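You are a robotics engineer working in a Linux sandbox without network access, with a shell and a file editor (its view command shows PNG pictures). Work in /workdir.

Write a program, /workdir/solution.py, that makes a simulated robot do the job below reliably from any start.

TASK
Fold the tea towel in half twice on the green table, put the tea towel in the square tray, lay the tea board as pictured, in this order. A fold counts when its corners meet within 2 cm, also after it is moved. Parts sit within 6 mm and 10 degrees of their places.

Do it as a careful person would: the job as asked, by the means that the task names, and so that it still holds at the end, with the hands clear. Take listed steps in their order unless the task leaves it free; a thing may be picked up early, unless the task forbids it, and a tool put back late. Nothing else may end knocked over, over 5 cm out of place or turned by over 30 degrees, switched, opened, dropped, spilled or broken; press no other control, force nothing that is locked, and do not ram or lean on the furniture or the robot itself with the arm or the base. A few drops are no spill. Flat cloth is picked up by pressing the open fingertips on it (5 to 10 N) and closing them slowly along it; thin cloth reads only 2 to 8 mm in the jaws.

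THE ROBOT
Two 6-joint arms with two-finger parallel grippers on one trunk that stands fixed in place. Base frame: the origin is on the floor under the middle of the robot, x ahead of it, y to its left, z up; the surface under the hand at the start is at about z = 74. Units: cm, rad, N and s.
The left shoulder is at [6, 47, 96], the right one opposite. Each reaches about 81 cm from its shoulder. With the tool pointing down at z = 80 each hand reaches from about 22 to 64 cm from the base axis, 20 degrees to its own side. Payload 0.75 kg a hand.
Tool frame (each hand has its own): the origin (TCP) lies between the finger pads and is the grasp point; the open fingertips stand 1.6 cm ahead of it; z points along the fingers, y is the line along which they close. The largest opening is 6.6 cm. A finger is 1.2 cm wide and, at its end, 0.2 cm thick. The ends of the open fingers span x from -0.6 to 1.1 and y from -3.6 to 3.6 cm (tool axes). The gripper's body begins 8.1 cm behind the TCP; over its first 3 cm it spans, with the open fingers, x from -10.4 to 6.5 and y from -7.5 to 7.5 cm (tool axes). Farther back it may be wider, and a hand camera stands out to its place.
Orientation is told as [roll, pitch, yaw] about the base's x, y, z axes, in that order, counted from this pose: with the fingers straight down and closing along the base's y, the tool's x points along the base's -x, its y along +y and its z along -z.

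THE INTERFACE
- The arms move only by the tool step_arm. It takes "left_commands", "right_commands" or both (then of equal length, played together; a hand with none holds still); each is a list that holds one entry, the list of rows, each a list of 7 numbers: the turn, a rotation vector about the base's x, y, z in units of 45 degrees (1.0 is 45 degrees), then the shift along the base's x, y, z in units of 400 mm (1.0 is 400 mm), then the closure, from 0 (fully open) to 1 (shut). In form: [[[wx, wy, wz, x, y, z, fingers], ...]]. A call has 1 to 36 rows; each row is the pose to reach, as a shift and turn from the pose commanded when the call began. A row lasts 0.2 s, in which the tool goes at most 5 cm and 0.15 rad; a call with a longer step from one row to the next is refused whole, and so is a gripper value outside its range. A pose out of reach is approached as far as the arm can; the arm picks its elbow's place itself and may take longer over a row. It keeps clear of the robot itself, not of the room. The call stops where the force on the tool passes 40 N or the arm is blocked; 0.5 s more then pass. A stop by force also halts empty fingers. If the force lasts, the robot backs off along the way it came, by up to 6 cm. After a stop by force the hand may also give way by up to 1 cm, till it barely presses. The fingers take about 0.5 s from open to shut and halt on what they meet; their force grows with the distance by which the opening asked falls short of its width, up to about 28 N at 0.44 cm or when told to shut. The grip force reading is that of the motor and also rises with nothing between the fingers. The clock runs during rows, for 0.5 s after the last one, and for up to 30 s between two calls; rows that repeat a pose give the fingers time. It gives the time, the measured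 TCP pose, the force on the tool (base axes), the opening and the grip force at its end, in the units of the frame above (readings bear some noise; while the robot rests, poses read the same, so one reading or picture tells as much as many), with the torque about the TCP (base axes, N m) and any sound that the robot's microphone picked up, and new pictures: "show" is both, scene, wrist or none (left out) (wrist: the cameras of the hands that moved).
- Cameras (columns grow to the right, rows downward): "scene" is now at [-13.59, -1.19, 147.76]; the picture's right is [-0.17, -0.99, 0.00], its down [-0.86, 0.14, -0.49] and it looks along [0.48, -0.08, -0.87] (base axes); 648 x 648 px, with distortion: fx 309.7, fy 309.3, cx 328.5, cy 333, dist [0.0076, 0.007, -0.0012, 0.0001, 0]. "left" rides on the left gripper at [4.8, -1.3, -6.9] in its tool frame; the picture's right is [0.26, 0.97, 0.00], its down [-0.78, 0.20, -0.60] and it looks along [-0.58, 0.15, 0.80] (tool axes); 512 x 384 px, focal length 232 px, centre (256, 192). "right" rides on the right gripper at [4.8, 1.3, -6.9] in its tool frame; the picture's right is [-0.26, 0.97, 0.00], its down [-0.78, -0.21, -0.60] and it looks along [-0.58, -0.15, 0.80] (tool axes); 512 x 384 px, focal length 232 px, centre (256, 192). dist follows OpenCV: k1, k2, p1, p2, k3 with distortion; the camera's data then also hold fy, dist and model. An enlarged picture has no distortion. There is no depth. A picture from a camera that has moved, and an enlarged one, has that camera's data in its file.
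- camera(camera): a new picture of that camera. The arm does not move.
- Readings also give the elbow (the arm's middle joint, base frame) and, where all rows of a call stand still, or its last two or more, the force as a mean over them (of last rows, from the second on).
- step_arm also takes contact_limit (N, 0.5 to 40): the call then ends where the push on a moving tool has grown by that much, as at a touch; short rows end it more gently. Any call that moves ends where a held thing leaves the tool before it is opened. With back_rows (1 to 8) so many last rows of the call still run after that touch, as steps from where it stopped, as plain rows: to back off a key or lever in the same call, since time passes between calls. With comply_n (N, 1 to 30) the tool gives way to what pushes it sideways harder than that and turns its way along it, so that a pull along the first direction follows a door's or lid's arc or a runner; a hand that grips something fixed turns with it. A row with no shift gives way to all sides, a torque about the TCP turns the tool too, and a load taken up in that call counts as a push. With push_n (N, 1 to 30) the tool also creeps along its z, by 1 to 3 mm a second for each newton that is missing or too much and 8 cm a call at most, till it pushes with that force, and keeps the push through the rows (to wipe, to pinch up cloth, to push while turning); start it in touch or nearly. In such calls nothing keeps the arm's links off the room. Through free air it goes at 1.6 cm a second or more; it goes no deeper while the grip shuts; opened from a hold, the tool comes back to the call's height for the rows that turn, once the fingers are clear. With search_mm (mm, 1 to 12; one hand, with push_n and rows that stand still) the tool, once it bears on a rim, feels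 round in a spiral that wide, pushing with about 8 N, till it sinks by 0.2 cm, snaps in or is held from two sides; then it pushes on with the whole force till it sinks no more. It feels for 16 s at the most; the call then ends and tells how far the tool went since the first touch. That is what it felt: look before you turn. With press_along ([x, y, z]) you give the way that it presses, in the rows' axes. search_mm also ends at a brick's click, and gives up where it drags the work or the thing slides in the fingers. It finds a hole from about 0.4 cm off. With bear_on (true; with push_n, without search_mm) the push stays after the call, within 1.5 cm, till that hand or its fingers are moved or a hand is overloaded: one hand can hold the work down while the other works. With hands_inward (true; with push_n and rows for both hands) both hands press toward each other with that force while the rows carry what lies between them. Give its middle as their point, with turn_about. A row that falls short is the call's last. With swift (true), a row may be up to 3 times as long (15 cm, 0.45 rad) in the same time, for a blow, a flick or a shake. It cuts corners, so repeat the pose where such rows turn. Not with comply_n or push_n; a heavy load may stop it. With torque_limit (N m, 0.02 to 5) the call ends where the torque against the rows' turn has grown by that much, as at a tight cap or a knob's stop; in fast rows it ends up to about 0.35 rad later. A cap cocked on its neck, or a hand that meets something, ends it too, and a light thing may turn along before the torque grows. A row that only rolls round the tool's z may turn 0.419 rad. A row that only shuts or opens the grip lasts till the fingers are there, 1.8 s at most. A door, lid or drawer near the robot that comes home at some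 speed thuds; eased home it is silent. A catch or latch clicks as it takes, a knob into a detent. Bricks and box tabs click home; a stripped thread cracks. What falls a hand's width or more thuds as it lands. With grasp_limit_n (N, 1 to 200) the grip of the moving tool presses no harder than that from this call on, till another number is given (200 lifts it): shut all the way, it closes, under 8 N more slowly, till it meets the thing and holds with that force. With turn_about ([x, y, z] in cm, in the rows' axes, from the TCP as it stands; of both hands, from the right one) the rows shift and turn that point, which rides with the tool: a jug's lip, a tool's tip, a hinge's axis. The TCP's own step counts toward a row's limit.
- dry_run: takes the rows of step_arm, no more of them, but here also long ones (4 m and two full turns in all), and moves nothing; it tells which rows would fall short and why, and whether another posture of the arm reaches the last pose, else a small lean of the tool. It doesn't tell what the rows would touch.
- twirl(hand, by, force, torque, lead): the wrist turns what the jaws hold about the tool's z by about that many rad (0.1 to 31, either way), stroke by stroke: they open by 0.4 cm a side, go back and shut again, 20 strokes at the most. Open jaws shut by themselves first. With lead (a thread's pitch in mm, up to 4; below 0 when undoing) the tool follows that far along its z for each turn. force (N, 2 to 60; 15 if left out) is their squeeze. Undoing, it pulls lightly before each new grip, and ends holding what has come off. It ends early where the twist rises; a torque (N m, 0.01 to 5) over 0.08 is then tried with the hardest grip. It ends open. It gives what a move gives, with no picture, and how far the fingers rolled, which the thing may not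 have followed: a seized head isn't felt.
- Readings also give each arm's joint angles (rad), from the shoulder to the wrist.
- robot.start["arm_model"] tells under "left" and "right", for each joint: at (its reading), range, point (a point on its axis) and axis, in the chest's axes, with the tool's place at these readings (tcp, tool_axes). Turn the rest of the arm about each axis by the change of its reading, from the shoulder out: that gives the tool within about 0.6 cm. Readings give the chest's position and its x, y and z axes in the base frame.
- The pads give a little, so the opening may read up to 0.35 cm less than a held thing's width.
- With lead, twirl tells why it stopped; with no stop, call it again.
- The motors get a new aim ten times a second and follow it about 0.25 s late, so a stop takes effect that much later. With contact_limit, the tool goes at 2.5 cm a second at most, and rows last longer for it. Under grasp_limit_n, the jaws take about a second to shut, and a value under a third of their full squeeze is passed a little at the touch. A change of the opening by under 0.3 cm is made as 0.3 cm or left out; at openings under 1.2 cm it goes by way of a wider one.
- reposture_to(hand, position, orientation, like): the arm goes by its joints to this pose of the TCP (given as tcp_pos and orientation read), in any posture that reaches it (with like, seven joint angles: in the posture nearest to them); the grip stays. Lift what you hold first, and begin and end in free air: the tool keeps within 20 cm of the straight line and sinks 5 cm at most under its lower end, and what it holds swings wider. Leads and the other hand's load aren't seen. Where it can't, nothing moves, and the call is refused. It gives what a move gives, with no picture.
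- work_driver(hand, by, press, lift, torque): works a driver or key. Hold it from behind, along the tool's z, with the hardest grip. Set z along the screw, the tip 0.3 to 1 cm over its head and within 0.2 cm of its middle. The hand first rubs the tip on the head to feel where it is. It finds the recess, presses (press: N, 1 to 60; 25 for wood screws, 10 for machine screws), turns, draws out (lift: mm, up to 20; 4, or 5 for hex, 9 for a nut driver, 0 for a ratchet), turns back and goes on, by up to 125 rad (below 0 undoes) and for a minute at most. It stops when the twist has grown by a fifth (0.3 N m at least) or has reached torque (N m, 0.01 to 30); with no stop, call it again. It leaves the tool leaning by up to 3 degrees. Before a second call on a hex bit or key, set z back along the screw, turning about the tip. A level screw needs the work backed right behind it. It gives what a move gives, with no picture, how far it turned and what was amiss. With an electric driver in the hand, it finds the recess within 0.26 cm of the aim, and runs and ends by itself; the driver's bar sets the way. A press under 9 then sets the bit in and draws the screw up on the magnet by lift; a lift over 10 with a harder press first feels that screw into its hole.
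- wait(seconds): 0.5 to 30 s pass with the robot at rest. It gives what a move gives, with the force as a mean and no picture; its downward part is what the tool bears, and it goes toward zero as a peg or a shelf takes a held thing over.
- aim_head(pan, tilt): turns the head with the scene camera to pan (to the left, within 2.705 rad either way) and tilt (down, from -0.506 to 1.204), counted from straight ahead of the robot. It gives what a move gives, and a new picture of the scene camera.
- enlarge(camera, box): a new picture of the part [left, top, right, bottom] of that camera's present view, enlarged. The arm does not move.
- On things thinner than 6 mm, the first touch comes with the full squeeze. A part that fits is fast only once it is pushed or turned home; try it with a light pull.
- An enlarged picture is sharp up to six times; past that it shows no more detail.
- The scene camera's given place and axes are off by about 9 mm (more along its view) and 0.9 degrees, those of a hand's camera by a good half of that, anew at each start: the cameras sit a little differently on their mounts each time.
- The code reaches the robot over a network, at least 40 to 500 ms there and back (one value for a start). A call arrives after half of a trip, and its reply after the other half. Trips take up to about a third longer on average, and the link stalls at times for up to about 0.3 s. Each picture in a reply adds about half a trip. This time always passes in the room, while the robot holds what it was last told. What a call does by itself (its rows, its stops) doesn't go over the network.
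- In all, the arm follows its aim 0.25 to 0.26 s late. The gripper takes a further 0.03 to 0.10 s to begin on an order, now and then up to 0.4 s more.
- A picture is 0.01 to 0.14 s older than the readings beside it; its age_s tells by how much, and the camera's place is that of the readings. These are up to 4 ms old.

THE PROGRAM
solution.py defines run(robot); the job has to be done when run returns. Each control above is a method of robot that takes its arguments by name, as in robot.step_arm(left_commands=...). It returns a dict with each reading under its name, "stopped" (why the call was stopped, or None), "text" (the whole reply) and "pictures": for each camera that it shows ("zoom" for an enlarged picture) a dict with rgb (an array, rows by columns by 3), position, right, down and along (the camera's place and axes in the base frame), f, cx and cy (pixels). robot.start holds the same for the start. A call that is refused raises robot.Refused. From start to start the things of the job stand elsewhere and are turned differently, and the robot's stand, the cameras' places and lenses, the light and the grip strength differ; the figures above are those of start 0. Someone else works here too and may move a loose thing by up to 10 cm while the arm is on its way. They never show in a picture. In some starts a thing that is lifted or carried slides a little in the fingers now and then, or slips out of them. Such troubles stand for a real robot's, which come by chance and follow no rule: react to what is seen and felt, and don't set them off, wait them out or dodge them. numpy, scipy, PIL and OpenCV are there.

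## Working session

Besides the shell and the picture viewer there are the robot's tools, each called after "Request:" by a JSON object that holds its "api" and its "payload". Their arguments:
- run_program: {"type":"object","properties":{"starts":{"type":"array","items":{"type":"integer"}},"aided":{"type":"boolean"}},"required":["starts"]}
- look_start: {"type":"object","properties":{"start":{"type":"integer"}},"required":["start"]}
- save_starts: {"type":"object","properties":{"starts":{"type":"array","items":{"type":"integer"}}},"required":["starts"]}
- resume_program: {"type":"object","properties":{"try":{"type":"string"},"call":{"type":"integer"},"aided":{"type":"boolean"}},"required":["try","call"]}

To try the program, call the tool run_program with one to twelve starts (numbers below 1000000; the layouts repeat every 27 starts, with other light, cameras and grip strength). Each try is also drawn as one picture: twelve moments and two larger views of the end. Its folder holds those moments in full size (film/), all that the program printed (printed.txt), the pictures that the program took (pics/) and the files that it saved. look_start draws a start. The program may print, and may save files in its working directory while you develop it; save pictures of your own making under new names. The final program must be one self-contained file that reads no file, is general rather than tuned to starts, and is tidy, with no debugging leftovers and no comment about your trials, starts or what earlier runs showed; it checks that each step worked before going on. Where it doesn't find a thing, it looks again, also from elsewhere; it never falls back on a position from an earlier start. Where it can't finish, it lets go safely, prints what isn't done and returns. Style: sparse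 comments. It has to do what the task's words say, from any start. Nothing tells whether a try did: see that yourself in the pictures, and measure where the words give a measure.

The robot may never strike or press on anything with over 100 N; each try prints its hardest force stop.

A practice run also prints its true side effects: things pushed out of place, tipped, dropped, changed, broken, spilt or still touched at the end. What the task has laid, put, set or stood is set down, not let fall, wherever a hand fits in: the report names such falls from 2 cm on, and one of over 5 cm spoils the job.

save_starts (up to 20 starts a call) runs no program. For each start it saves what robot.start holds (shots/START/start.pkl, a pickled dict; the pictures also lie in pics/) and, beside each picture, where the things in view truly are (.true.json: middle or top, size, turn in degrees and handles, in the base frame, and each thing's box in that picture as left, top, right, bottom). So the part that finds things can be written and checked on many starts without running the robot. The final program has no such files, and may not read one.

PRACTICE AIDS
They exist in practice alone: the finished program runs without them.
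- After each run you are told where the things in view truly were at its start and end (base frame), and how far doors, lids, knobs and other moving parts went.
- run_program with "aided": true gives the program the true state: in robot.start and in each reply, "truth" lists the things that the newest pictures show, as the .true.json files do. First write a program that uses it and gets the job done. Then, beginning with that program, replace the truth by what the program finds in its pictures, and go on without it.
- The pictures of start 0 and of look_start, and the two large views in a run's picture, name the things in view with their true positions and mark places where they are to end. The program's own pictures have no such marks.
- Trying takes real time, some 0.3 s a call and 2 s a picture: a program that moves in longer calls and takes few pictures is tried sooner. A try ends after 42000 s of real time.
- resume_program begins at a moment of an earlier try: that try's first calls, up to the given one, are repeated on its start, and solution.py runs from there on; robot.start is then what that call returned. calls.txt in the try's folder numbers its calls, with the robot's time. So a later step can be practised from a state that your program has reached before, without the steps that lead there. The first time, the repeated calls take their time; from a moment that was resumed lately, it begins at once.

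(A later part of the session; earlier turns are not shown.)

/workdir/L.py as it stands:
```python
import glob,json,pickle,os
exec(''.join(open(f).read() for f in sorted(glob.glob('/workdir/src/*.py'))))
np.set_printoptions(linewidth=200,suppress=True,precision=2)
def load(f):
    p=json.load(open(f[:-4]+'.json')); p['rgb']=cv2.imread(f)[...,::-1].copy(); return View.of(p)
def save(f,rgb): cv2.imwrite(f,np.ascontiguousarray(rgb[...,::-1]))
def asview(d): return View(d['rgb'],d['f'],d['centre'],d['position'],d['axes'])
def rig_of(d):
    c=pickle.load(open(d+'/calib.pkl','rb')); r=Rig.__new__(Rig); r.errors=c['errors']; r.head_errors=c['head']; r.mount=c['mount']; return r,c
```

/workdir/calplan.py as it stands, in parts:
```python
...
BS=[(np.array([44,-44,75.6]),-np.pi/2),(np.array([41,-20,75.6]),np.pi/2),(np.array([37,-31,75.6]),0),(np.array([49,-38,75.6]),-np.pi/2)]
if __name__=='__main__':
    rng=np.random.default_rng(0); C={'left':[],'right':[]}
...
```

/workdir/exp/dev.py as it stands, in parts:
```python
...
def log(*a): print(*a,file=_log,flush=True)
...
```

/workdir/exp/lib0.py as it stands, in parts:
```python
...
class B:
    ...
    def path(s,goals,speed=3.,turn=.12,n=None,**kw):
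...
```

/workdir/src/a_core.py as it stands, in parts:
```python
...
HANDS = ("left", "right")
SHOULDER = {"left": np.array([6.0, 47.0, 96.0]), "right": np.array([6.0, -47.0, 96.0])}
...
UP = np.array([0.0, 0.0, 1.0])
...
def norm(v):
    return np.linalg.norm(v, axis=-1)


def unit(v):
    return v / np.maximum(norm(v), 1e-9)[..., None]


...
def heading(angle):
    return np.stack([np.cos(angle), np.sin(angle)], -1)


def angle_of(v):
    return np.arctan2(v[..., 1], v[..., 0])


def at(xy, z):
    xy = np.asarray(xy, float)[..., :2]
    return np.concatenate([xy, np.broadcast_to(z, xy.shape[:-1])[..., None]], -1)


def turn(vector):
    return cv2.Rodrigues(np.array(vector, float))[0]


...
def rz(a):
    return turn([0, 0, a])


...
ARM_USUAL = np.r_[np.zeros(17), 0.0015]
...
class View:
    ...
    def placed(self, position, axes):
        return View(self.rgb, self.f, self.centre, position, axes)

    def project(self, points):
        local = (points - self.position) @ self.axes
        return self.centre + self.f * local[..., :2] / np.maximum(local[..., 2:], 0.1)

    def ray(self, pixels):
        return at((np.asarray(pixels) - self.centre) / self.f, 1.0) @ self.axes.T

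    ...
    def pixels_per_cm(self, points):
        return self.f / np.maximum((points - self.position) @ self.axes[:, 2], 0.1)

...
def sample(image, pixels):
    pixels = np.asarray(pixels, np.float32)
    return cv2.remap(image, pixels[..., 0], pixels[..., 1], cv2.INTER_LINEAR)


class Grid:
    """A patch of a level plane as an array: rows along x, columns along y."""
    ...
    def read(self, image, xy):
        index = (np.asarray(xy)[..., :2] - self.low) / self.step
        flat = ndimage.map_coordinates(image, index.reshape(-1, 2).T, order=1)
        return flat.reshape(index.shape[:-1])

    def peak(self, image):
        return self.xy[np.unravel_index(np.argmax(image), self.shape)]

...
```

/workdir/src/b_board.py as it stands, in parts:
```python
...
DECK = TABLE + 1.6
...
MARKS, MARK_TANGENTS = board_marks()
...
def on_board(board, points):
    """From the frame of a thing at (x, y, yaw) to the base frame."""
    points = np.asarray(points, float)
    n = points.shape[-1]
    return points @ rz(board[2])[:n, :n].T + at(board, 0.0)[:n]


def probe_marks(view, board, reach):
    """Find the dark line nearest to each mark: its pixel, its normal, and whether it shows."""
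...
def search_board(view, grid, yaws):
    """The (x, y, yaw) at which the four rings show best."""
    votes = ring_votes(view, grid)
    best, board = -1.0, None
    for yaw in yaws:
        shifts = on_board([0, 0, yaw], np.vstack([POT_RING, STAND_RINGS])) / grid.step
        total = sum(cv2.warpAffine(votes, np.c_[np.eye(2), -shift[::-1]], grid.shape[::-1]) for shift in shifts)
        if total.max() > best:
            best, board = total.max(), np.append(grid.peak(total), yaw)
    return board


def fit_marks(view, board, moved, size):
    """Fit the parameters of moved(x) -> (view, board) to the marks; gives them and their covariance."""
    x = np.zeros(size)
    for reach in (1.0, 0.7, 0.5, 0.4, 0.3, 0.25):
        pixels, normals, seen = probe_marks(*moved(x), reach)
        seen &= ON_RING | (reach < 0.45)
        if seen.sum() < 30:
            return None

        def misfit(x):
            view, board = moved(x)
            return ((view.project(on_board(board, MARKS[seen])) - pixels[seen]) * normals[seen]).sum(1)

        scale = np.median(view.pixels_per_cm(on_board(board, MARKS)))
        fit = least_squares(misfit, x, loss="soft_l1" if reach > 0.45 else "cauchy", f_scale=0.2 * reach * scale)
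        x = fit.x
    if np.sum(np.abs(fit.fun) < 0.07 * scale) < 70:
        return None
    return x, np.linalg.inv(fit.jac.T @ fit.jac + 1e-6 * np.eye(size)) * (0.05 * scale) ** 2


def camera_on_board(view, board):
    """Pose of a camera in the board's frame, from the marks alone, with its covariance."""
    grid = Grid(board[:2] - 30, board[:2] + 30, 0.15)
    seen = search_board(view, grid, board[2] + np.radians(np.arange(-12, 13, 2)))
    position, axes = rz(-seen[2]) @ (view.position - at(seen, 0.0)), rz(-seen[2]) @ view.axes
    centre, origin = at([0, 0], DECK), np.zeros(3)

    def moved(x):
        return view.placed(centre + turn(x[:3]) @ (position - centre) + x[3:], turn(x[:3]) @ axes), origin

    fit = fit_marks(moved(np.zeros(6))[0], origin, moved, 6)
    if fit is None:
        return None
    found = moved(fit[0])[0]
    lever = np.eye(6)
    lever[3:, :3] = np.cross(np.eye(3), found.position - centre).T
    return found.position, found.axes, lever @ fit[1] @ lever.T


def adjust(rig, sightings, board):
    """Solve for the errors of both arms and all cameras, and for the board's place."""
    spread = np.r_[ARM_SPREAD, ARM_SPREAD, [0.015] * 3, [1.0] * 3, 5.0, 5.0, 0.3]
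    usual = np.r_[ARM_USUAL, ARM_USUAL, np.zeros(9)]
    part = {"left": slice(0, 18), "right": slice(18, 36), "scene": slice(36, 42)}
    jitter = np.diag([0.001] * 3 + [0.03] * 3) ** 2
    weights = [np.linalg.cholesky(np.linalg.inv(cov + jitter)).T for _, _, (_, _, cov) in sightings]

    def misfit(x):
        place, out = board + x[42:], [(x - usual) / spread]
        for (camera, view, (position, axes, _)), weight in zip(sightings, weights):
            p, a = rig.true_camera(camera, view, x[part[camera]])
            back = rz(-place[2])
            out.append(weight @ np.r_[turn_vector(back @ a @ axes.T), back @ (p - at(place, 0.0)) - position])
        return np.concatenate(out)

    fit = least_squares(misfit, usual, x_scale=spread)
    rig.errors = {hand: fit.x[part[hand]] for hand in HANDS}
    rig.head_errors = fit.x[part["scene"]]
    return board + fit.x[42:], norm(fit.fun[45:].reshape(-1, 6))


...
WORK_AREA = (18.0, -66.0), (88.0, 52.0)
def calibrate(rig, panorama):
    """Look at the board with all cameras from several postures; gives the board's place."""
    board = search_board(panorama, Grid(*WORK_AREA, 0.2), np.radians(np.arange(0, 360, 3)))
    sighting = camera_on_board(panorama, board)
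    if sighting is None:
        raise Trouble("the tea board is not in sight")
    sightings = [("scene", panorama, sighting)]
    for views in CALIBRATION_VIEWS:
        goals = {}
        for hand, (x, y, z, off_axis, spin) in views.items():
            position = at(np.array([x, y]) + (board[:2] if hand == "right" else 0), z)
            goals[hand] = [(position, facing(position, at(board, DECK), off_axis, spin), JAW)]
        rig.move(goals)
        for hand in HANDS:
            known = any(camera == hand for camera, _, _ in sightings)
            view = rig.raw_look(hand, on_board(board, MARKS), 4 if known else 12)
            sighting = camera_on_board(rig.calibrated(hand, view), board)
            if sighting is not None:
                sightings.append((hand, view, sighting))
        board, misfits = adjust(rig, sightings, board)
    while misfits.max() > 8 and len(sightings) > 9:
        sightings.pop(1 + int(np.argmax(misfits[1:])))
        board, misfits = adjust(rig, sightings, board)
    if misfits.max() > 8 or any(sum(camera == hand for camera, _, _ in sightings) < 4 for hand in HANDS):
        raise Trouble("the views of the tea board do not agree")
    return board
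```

View /workdir/pics/a.png

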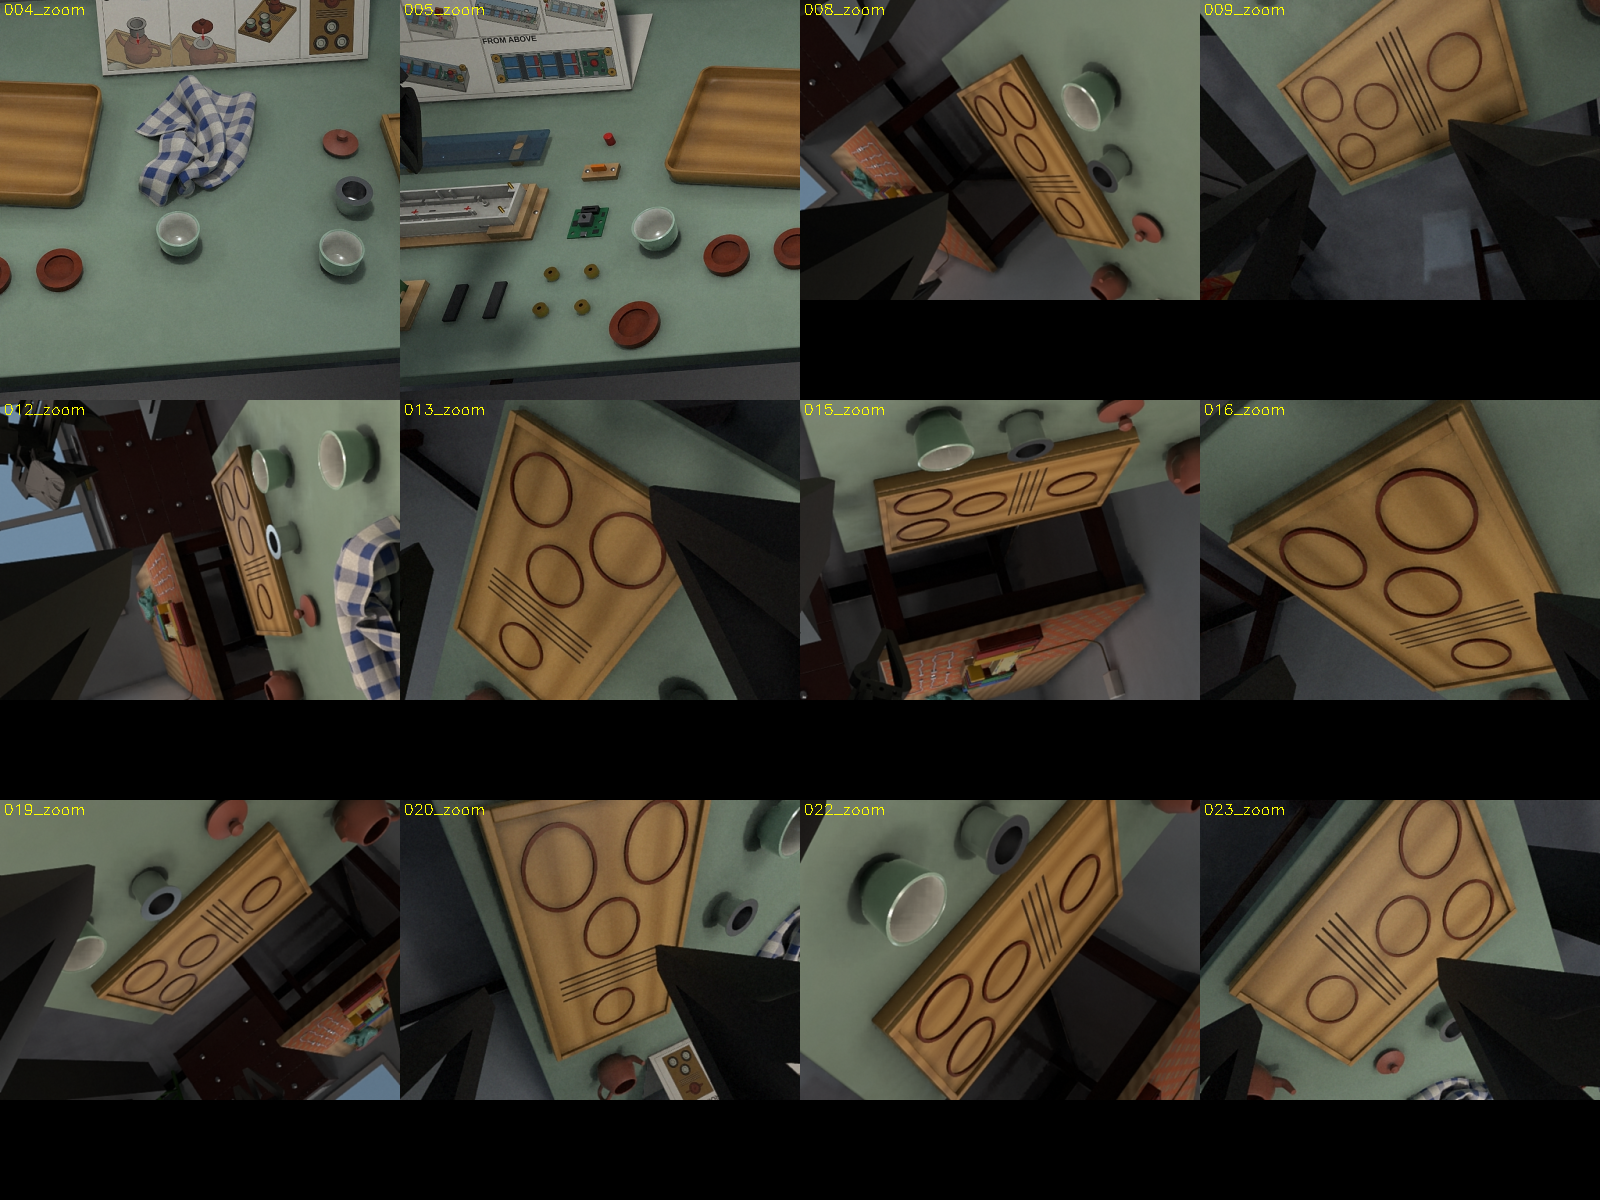

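```bash
cd /workdir && python3 - <<'E'
import re
s=open('src/b_board.py').read()
s=s.replace('''    """The (x, y, yaw) at which the four rings show best."""''','''    """The (x, y, yaw) at which the four rings show best, and how well."""''')
s=s.replace('''            best, board = total.max(), np.append(grid.peak(total), yaw)
    return board
''','''            best, board = total.max(), np.append(grid.peak(total), yaw)
    return board, best
''')
old=s[s.index('def camera_on_board'):s.index('def adjust')]
new='''def camera_on_board(view, board):
    """Pose of a camera in the board's frame, from the marks alone, with its covariance."""
    centre, origin = at([0, 0], DECK), np.zeros(3)
    grid, yaws = Grid(board[:2] - 26, board[:2] + 26, 0.2), board[2] + np.radians(np.arange(-12, 13, 3))
    sight = unit(at(board, DECK) - view.position)
    across = unit(np.cross(sight, UP))
    tilts = [turn(nod * across + roll * sight) for nod in np.linspace(-0.14, 0.14, 9) for roll in (-0.07, 0, 0.07)]
    guesses = [view.placed(view.position, tilt @ view.axes) for tilt in tilts]
    found = [(guess, *search_board(guess, grid, yaws)) for guess in guesses]
    for guess, seen, _ in sorted(found, key=lambda entry: -entry[2])[:3]:
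        position, axes = rz(-seen[2]) @ (guess.position - at(seen, 0.0)), rz(-seen[2]) @ guess.axes

        def moved(x):
            return view.placed(centre + turn(x[:3]) @ (position - centre) + x[3:], turn(x[:3]) @ axes), origin

        fit = fit_marks(view, origin, moved, 6)
        if fit is not None:
            camera = moved(fit[0])[0]
            lever = np.eye(6)
            lever[3:, :3] = np.cross(np.eye(3), camera.position - centre).T
            return camera.position, camera.axes, lever @ fit[1] @ lever.T
    return None


'''
s=s.replace(old,new)
s=s.replace("def fit_marks(view, board, moved, size):","def fit_marks(moved, size):").replace("fit_marks(view, origin, moved, 6)","fit_marks(moved, 6)")
s=s.replace('''        pixels, normals, seen = probe_marks(*moved(x), reach)
''','''        view, board = moved(x)
        pixels, normals, seen = probe_marks(view, board, reach)
''')
s=s.replace('''            view, board = moved(x)
            return ((view.project(on_board(board, MARKS[seen]))''','''            camera, place = moved(x)
            return ((camera.project(on_board(place, MARKS[seen]))''')
s=s.replace("board = search_board(panorama, Grid(*WORK_AREA, 0.2), np.radians(np.arange(0, 360, 3)))","board, _ = search_board(panorama, Grid(*WORK_AREA, 0.2), np.radians(np.arange(0, 360, 3)))")
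open('src/b_board.py','w').write(s)
E
cat > calrep.py <<'E'
from L import *
import time,sys
D=sorted(glob.glob('runs/008_*'))+['runs/009_start16']
for d in D:
    t0=time.time()
    if os.path.exists(d+'/calib.pkl'):
        rig,c=rig_of(d); pano=asview(c['pano'])
    else:
        rig,_=rig_of('runs/009_start25'); c=None; pano=load(d+'/pics/003_zoom.png')
    rig.errors={h:ARM_USUAL for h in HANDS}; rig.head_errors=np.zeros(6)
    board,_=search_board(pano, Grid(*WORK_AREA, 0.2), np.radians(np.arange(0, 360, 3)))
    fs=sorted(glob.glob(d+'/pics/*.png'))[-10:]
    S=[('scene',pano,camera_on_board(pano,board))]
    ok=[]
    for k in range(10):
        h=HANDS[k%2]; v=load(fs[k]); s=camera_on_board(v,board); ok.append(int(s is not None))
        if s is not None: S.append((h,v,s))
    board,m=adjust(rig,S,board)
    print(d,ok,m.round(1),round(time.time()-t0),flush=True)
E
python3 calrep.py
```

```text
runs/008_start1 [1, 1, 1, 1, 1, 1, 1, 1, 1, 1] [0.2 0.9 1.2 1.1 1.  0.8 0.5 0.9 0.8 0.6 0.9] 8
runs/008_start10 [1, 1, 1, 1, 1, 1, 1, 1, 1, 1] [0.3 1.1 0.8 0.4 0.7 0.7 0.6 1.3 0.6 1.  0.9] 8
runs/008_start11 [1, 1, 1, 1, 1, 1, 1, 1, 1, 1] [0.2 1.5 1.3 0.9 1.5 0.9 1.1 1.2 1.6 1.  0.9] 8
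runs/008_start12 [1, 1, 1, 1, 1, 1, 1, 1, 1, 1] [0.2 1.2 0.8 0.5 1.2 0.7 0.9 1.2 0.8 1.3 0.8] 8
runs/008_start13 [1, 1, 1, 1, 1, 1, 1, 1, 1, 1] [0.2 0.7 1.5 0.4 1.6 0.7 0.7 0.9 1.2 0.5 1.2] 8
runs/008_start15 [1, 1, 1, 1, 1, 1, 1, 1, 1, 1] [0.1 1.4 0.8 1.1 0.9 1.  0.7 1.  0.6 1.1 0.8] 8
runs/008_start17 [1, 1, 1, 1, 1, 1, 1, 1, 1, 1] [0.2 2.  1.3 1.7 1.4 1.8 1.  2.4 1.4 1.4 1.3] 8
runs/008_start19 [1, 1, 1, 1, 1, 1, 1, 1, 1, 1] [0.2 2.3 0.9 1.1 1.  1.6 0.8 1.5 0.7 1.5 0.6] 8
runs/008_start20 [1, 1, 1, 1, 1, 1, 1, 1, 1, 1] [0.2 0.7 0.5 0.8 1.2 1.  0.6 0.6 0.5 0.4 0.8] 8
runs/008_start22 [1, 1, 1, 1, 1, 1, 1, 1, 1, 1] [0.2 1.1 1.3 0.9 1.3 0.8 1.  0.6 1.5 1.  1.2] 8
runs/008_start4 [1, 1, 1, 1, 1, 1, 1, 1, 1, 1] [0.2 1.3 1.4 0.4 0.8 0.8 0.9 0.9 0.8 1.3 0.9] 8
runs/008_start7 [1, 1, 1, 1, 1, 1, 1, 1, 1, 1] [0.4 1.6 1.2 0.6 1.1 0.7 1.2 0.9 0.9 0.9 1.3] 8
runs/009_start16 [1, 1, 1, 1, 1, 1, 1, 1, 1, 1] [0.3 0.8 0.4 0.5 0.8 1.1 0.1 0.6 0.8 0.6 0.7] 8
```

```bash
cd /workdir && python3 - <<'E'
import json,glob
t=json.load(open(sorted(glob.glob('shots/3/pics/*scene.true.json'))[0]))
print(type(t), (t.keys() if isinstance(t,dict) else len(t)))
for x in (t if isinstance(t,list) else t['things']): print(x)
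E
```

```text
<class 'dict'> dict_keys(['time_s', 'things'])
{'name': 'tea towel', 'centre': [49.8, 0.8, 75.6], 'corners': [[40.3, 5.7, 75.7], [42.4, -2.7, 76.7], [58.5, -6.6, 74.3], [60.0, 10.5, 74.1]], 'top_z': 79.9, 'own_corners': [[45.0, 6.6, 74.3], [45.0, -2.9, 74.1], [57.5, -6.3, 74.1], [60.0, 10.5, 74.1]], 'lies_open': 0.34, 'box': [269, 253, 333, 312]}
{'name': 'green table', 'top': [58.8, 25.0, 74.0], 'size': [139.0, 67.0], 'yaw': 90.0}
{'name': 'basket', 'top': [67.7, 32.2, 74.5], 'size': [20.5, 20.5], 'yaw': -72.0}
{'name': 'bamboo tea board', 'centre': [43.8, -33.5, 75.1], 'size': [20.0, 30.0, 2.2], 'yaw': -90.0, 'tilt': 0, 'foot_top_z': [74.0, 76.2], 'box': [382, 252, 480, 345]}
{'name': 'cup stand', 'centre': [40.7, 36.2, 74.6], 'size': [5.7, 5.7, 1.2], 'yaw': -63.0, 'tilt': 0, 'foot_top_z': [74.0, 75.2], 'box': [156, 307, 181, 327]}
{'name': 'celadon cup', 'centre': [40.3, 26.6, 76.0], 'size': [5.4, 5.3, 4.0], 'yaw': -166.0, 'tilt': 0, 'foot_top_z': [74.0, 78.0], 'box': [190, 300, 214, 322]}
{'name': 'cup stand', 'centre': [36.9, 13.0, 74.6], 'size': [5.7, 5.7, 1.2], 'yaw': 34.0, 'tilt': 0, 'foot_top_z': [74.0, 75.2], 'box': [246, 315, 268, 335]}
{'name': 'celadon cup', 'centre': [53.2, 11.0, 76.0], 'size': [5.4, 5.3, 4.0], 'yaw': 4.0, 'tilt': 0, 'foot_top_z': [74.0, 78.0], 'box': [255, 262, 274, 283]}
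{'name': 'cup stand', 'centre': [38.0, -13.0, 74.6], 'size': [5.7, 5.7, 1.2], 'yaw': 94.0, 'tilt': 0, 'foot_top_z': [74.0, 75.2], 'box': [345, 307, 366, 327]}
{'name': 'celadon cup', 'centre': [30.2, 22.6, 76.0], 'size': [5.4, 5.3, 4.0], 'yaw': -152.0, 'tilt': 0, 'foot_top_z': [74.0, 78.0], 'box': [202, 333, 226, 356]}
{'name': 'small clay pot', 'centre': [72.4, -39.3, 76.8], 'size': [12.8, 6.8, 5.6], 'yaw': 57.0, 'tilt': 0, 'foot_top_z': [74.0, 79.6], 'box': [411, 210, 447, 233]}
{'name': 'steel infuser', 'centre': [47.2, -12.2, 75.8], 'size': [4.8, 4.7, 3.6], 'yaw': 70.0, 'tilt': 0, 'foot_top_z': [74.0, 77.5], 'box': [341, 276, 359, 296]}
{'name': 'clay lid', 'centre': [65.3, -21.0, 75.5], 'size': [5.0, 5.0, 3.0], 'yaw': -42.0, 'tilt': 0, 'foot_top_z': [74.0, 77.0], 'box': [364, 237, 379, 249]}
```

```bash
cd /workdir && cat > plans.py <<'E'
from L import *
def things(s): return json.load(open(sorted(glob.glob(f'/workdir/shots/{s}/pics/*scene.true.json'))[0]))['things']
def draw(T,tag):
    S=3.0; W,H=int(130*S),int(80*S); im=np.full((H,W,3),255,np.uint8)
    px=lambda p:(int((58-p[1])*S),int((94-p[0])*S))
    def rect(c,size,yaw,col,th=1):
        P=on_board([c[0],c[1],np.radians(yaw)],np.array([[1,1],[1,-1],[-1,-1],[-1,1]])*np.array(size[:2])/2)
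        cv2.polylines(im,[np.array([px(p) for p in P])],True,col,th)
    for t in T:
        n=t['name']
        if n=='green table': rect(t['top'],t['size'],t['yaw'],(0,160,0))
        elif n=='basket': rect(t['top'],t['size'],t['yaw'],(200,120,0),2)
        elif 'board' in n: rect(t['centre'],t['size'],t['yaw'],(140,90,0),2)
        elif 'towel' in n:
            cv2.polylines(im,[np.array([px(p) for p in t['own_corners']])],True,(0,0,255),1)
        elif 'pot' in n: rect(t['centre'],t['size'],t['yaw'],(200,60,30),2)
        else: cv2.circle(im,px(t['centre']),int(t['size'][0]/2*S),{'cup stand':(130,0,0),'celadon cup':(0,200,120),'steel infuser':(90,90,90),'clay lid':(255,110,60)}.get(n,(0,0,0)),-1)
    for h in HANDS:
        for r in (60,71): cv2.circle(im,px(SHOULDER[h]),int(r*S),(200,200,200),1)
    cv2.putText(im,tag,(4,16),0,.6,(0,0,0),2); cv2.rectangle(im,(0,0),(W-1,H-1),(0,0,0))
    return im
if __name__=='__main__':
    ims=[draw(things(s),str(s)) for s in range(27)]+[np.zeros((240,390,3),np.uint8)]
    save('pics/a.png',np.vstack([np.hstack(ims[i:i+4]) for i in range(0,28,4)]))
E
python3 plans.py
```

```text
(no output)
```

View /workdir/pics/a.png

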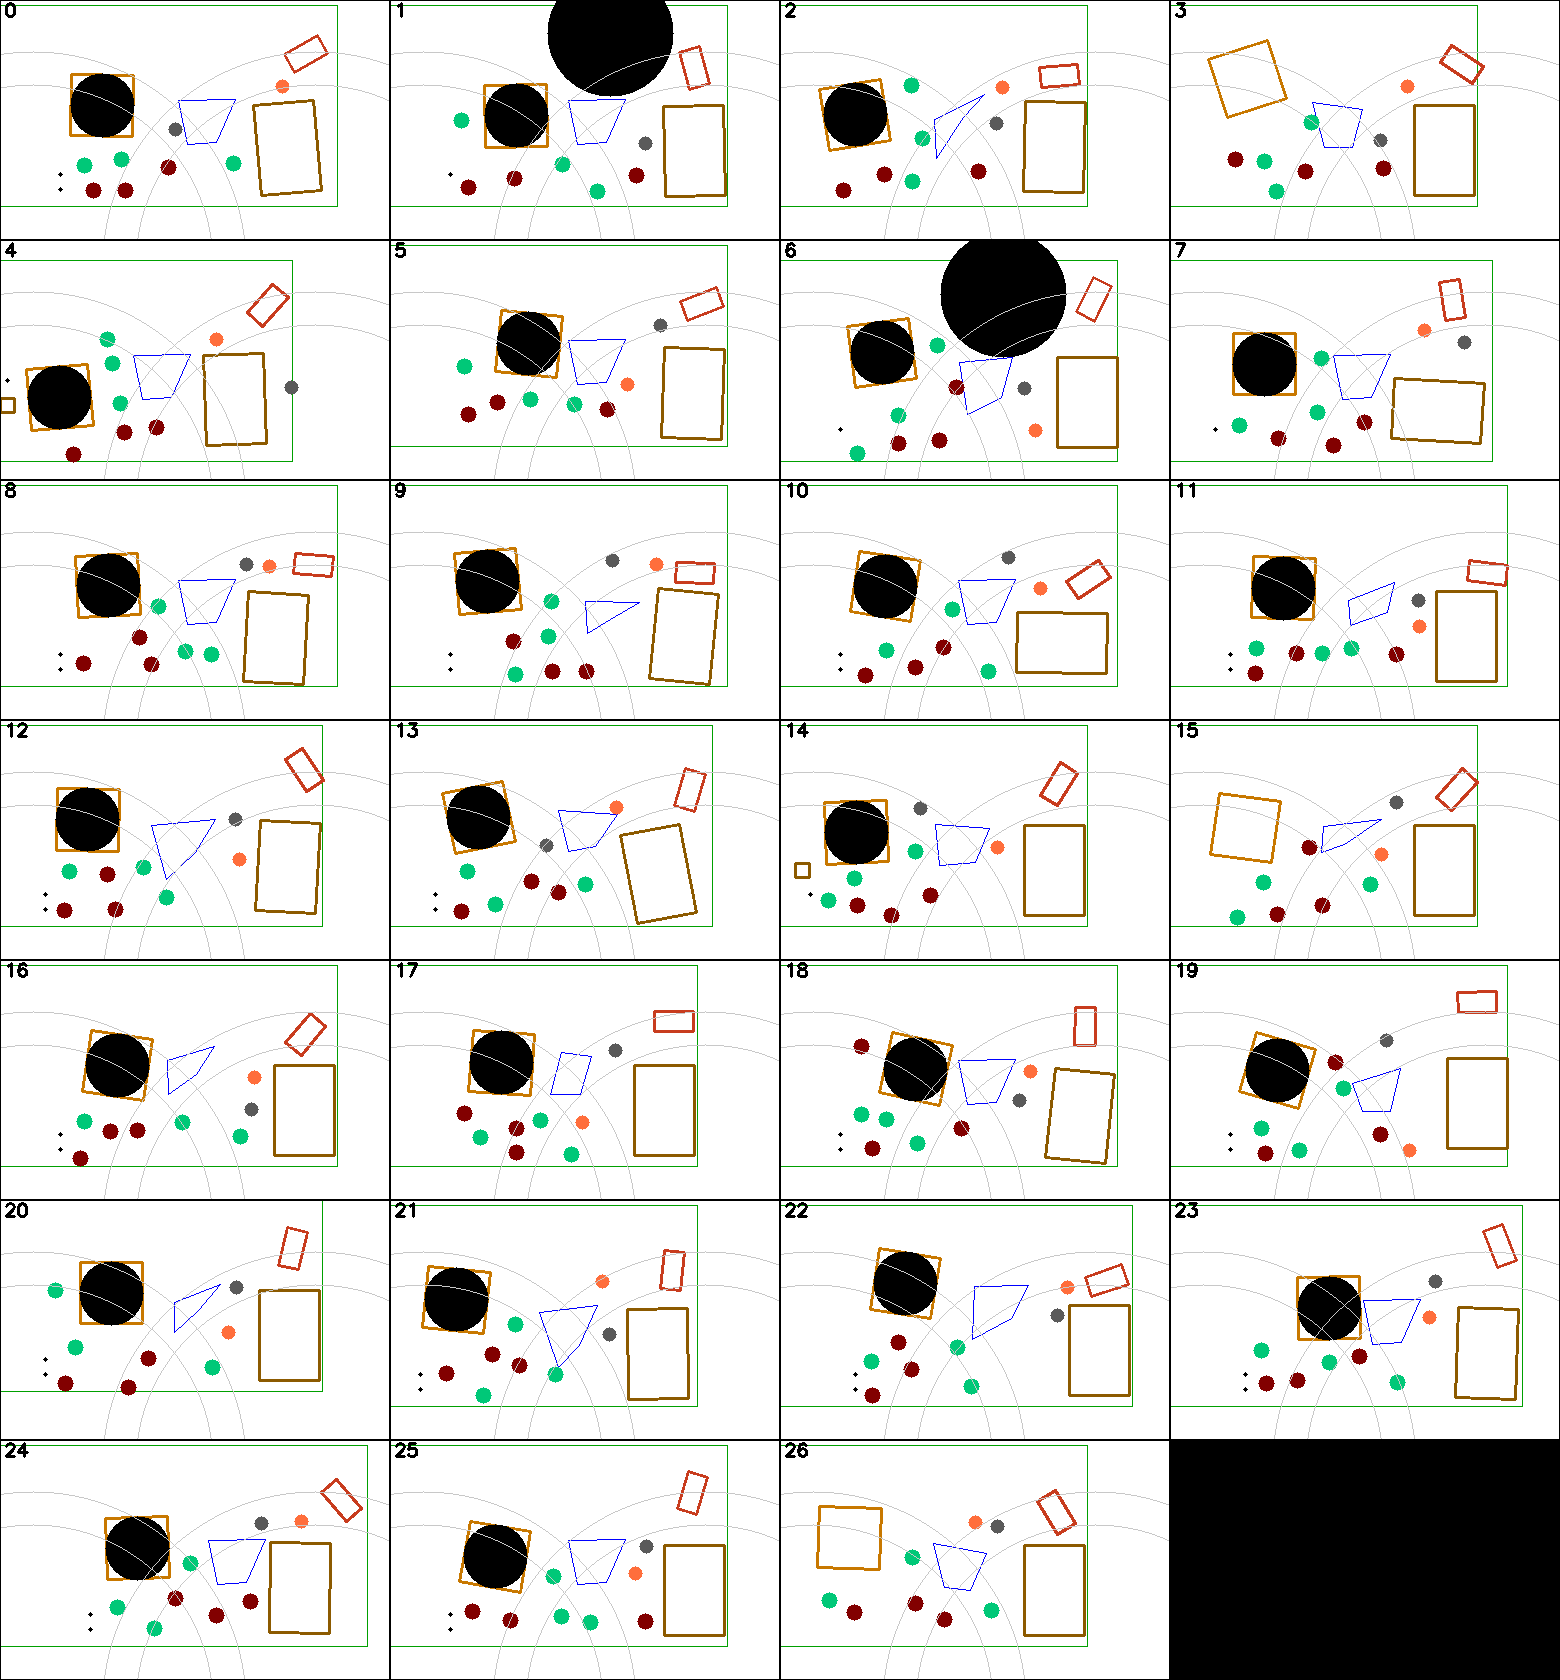

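```bash
cd /workdir && cat > prof.py <<'E'
from L import *
S=pickle.load(open('runs/009_start25/shots.pkl','rb'))
rig,c=rig_of('runs/009_start25')
ims=[]
for n,cen,v in S:
    v=asview(v); print(n,cen,v.position,np.degrees(np.arcsin(unit(v.position-cen)[2])).round(),v.pixels_per_cm(cen).round(1))
    ims.append(cv2.resize(v.rgb,(512,384)))
ims+= [np.zeros_like(ims[0])]*2
save('pics/a.png',np.vstack([np.hstack(ims[i:i+4]) for i in range(0,12,4)]))
print(c['board'],[ (t['name'],t.get('centre'),t.get('yaw')) for t in c['truth'] if 'board' in t['name'] or 'pot' in t['name']])
E
python3 prof.py
```

```text
small clay pot [ 76.4 -42.8  76.8] [ 47.08 -43.47  93.54] 30.0 25.6
small clay pot [ 76.4 -42.8  76.8] [ 60.01 -42.53  95.67] 49.0 25.6
clay lid [ 49.5 -23.7  75.5] [ 23.26 -37.03  93.53] 31.0 43.8
clay lid [ 49.5 -23.7  75.5] [ 36.14 -29.77  97.41] 56.0 47.8
steel infuser [ 58.4 -27.4  75.8] [ 30.93 -36.57  93.18] 31.0 44.9
steel infuser [ 58.4 -27.4  75.8] [ 44.24 -31.32  97.83] 56.0 48.0
celadon cup [33.3 -8.9 76. ] [ 15.74 -32.44  93.44] 31.0 44.1
celadon cup [33.3 -8.9 76. ] [ 24.01 -20.5   97.55] 55.0 47.6
cup stand [ 33.5 -27.   74.6] [ 40.09 -55.35  92.87] 32.0 43.6
cup stand [ 33.5 -27.   74.6] [ 36.3  -41.45  97.96] 58.0 47.7
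[ 43.82 -43.71   4.71] [('bamboo tea board', [43.8, -43.5, 75.1], -90.0), ('small clay pot', [76.4, -42.8, 76.8], 163.0)]
```

View /workdir/pics/a.png

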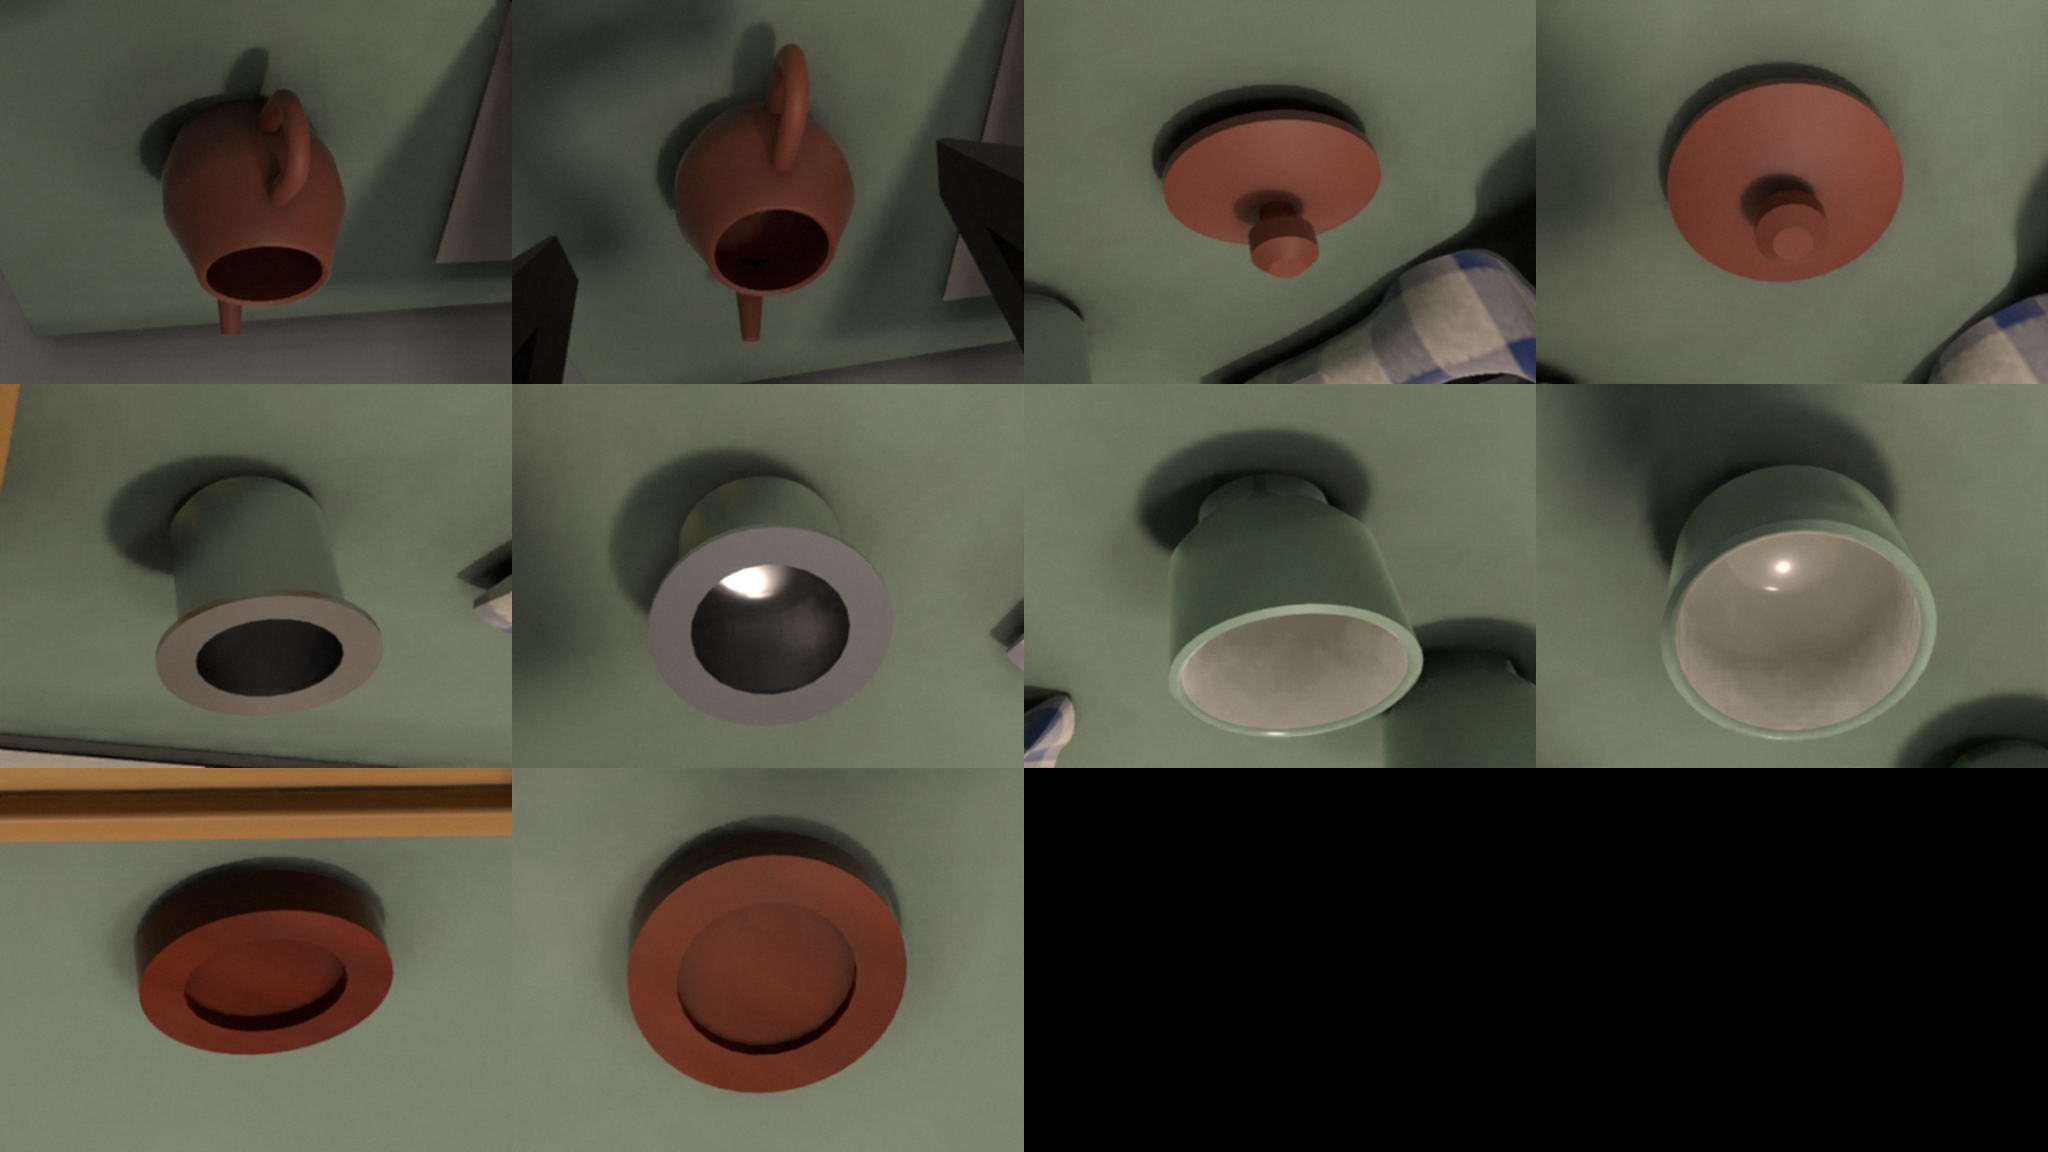

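```bash
cd /workdir && cat > prof.py <<'E'
from L import *
S=pickle.load(open('runs/009_start25/shots.pkl','rb'))
V=[asview(v) for _,_,v in S]
# hand-picked pixels on circles: (view, [pixels]) in the 512x384 tiles
def edge(v,c,r,z,ang,reach):
    P=at(c+r*heading(ang),z); px=v.project(P); n=unit(v.project(at(c+r*heading(ang+.01),z))-px)[:,::-1]*[1,-1]
    st=np.linspace(-reach,reach,41); im=np.log(cv2.GaussianBlur(v.rgb.astype(np.float32),(0,0),1)+8)
    f=lambda o:sample(im,px[:,None]+o[None,:,None]*n[:,None])
    g=norm(f(st+1)-f(st-1)); k=g.argmax(1); return px+st[k][:,None]*n,n,g.max(1)
def fit(vs,c,r,z,arc=np.pi,tag=''):
    x=np.array([c[0],c[1],r,z]); 
    for reach in (10,7,5,4,3,3):
        E=[]
        for v in vs:
            a=angle_of(v.position[:2]-x[:2])+np.linspace(-arc,arc,90); E.append((v,a,*edge(v,x[:2],x[2],x[3],a,reach)))
        res=lambda x:np.concatenate([((v.project(at(x[:2]+x[2]*heading(a),x[3]))-p)*n).sum(1) for v,a,p,n,g in E])
        f=least_squares(res,x,loss='cauchy',f_scale=reach/4); x=f.x
    print(tag,'c',x[:2],'r %.2f h %.2f'%(x[2],x[3]-74),'med',np.median(abs(f.fun)).round(2)); return x
def tri(vs,pix):
    A=[];b=[]
    for v,p in zip(vs,pix):
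        d=unit(v.ray(p)); M=np.eye(3)-np.outer(d,d); A.append(M); b.append(M@v.position)
    return np.linalg.lstsq(np.vstack(A),np.concatenate(b),rcond=None)[0]
R={}
p=tri(V[0:2],[(265,273),(260,250)]); R[0]=[fit(V[0:2],p,2.0,p[2],tag='pot inner'),fit(V[0:2],p,2.25,p[2],tag='pot outer')]
print('spout tip',tri(V[0:2],[(231,333),(239,339)])-[0,0,74])
p=tri(V[2:4],[(248,181),(250,182)]); R[2]=[fit(V[2:4],p,2.5,p[2],tag='lid disc')]
p=tri(V[2:4],[(264,268),(257,243)]); R[2].append(fit(V[2:4],p,.4,p[2],tag='knob top'))
p=tri(V[4:6],[(270,272),(258,244)]); R[4]=[fit(V[4:6],p,1.6,p[2],tag='inf hole'),fit(V[4:6],p,2.4,p[2],tag='inf flange')]
R[4].append(fit(V[4:6],p,1.75,74,arc=1.2,tag='inf foot'))
p=tri(V[6:8],[(272,286),(263,246)]); R[6]=[fit(V[6:8],p,2.45,p[2],tag='cup inner'),fit(V[6:8],p,2.7,p[2],tag='cup outer')]
p=tri(V[8:10],[(266,212),(255,205)]); R[8]=[fit(V[8:10],p,2.85,p[2],tag='stand outer'),fit(V[8:10],p,1.8,p[2],tag='stand inner')]
R[8].append(fit(V[8:10],p,2.85,74,arc=1.2,tag='stand foot'))
extra={0:[(3.4,2.2),(3.2,1.3),(3.1,3.3),(2.3,0)],2:[(.72,2.2),(.72,2.7),(.42,1.9),(.42,1.5),(2.5,.65)],6:[(1.5,0),(1.5,.4),(2.5,1.4)],8:[(1.8,.85)]}
ims=[]
for k in range(10):
    v=V[k]; im=v.rgb.copy(); a=np.linspace(0,6.283,60); xs=R[k//2*2]
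    for x in xs+[np.r_[xs[0][:2],r,74+h] for r,h in extra.get(k//2*2,[])]:
        for q in v.project(at(x[:2]+x[2]*heading(a),x[3])): cv2.circle(im,tuple(np.round(q).astype(int).tolist()),1,(255,255,0),-1)
    ims.append(im)
ims+= [np.zeros_like(ims[0])]*2
save('pics/a.png',np.vstack([np.hstack(ims[i:i+4]) for i in range(0,12,4)]))
E
python3 prof.py
```

```text
pot inner c [ 76.55 -43.06] r 2.05 h 5.68 med 0.44
pot outer c [ 76.55 -43.06] r 2.05 h 5.68 med 0.45
spout tip [ 82.07 -44.67   5.31]
lid disc c [ 49.79 -23.8 ] r 2.55 h 0.57 med 0.54
knob top c [ 49.57 -23.9 ] r 0.40 h 3.01 med 0.22
inf hole c [ 58.44 -27.61] r 1.54 h 3.54 med 0.37
inf flange c [ 58.44 -27.61] r 2.40 h 3.54 med 0.27
inf foot c [ 58.52 -27.58] r 1.74 h 0.20 med 0.49
cup inner c [33.26 -8.96] r 2.57 h 3.93 med 1.16
cup outer c [33.35 -9.09] r 2.70 h 4.04 med 0.62
stand outer c [ 33.51 -27.18] r 2.85 h 1.11 med 0.28
stand inner c [ 33.51 -27.18] r 1.83 h 1.12 med 0.32
stand foot c [ 33.46 -27.45] r 2.85 h -0.04 med 0.31
```

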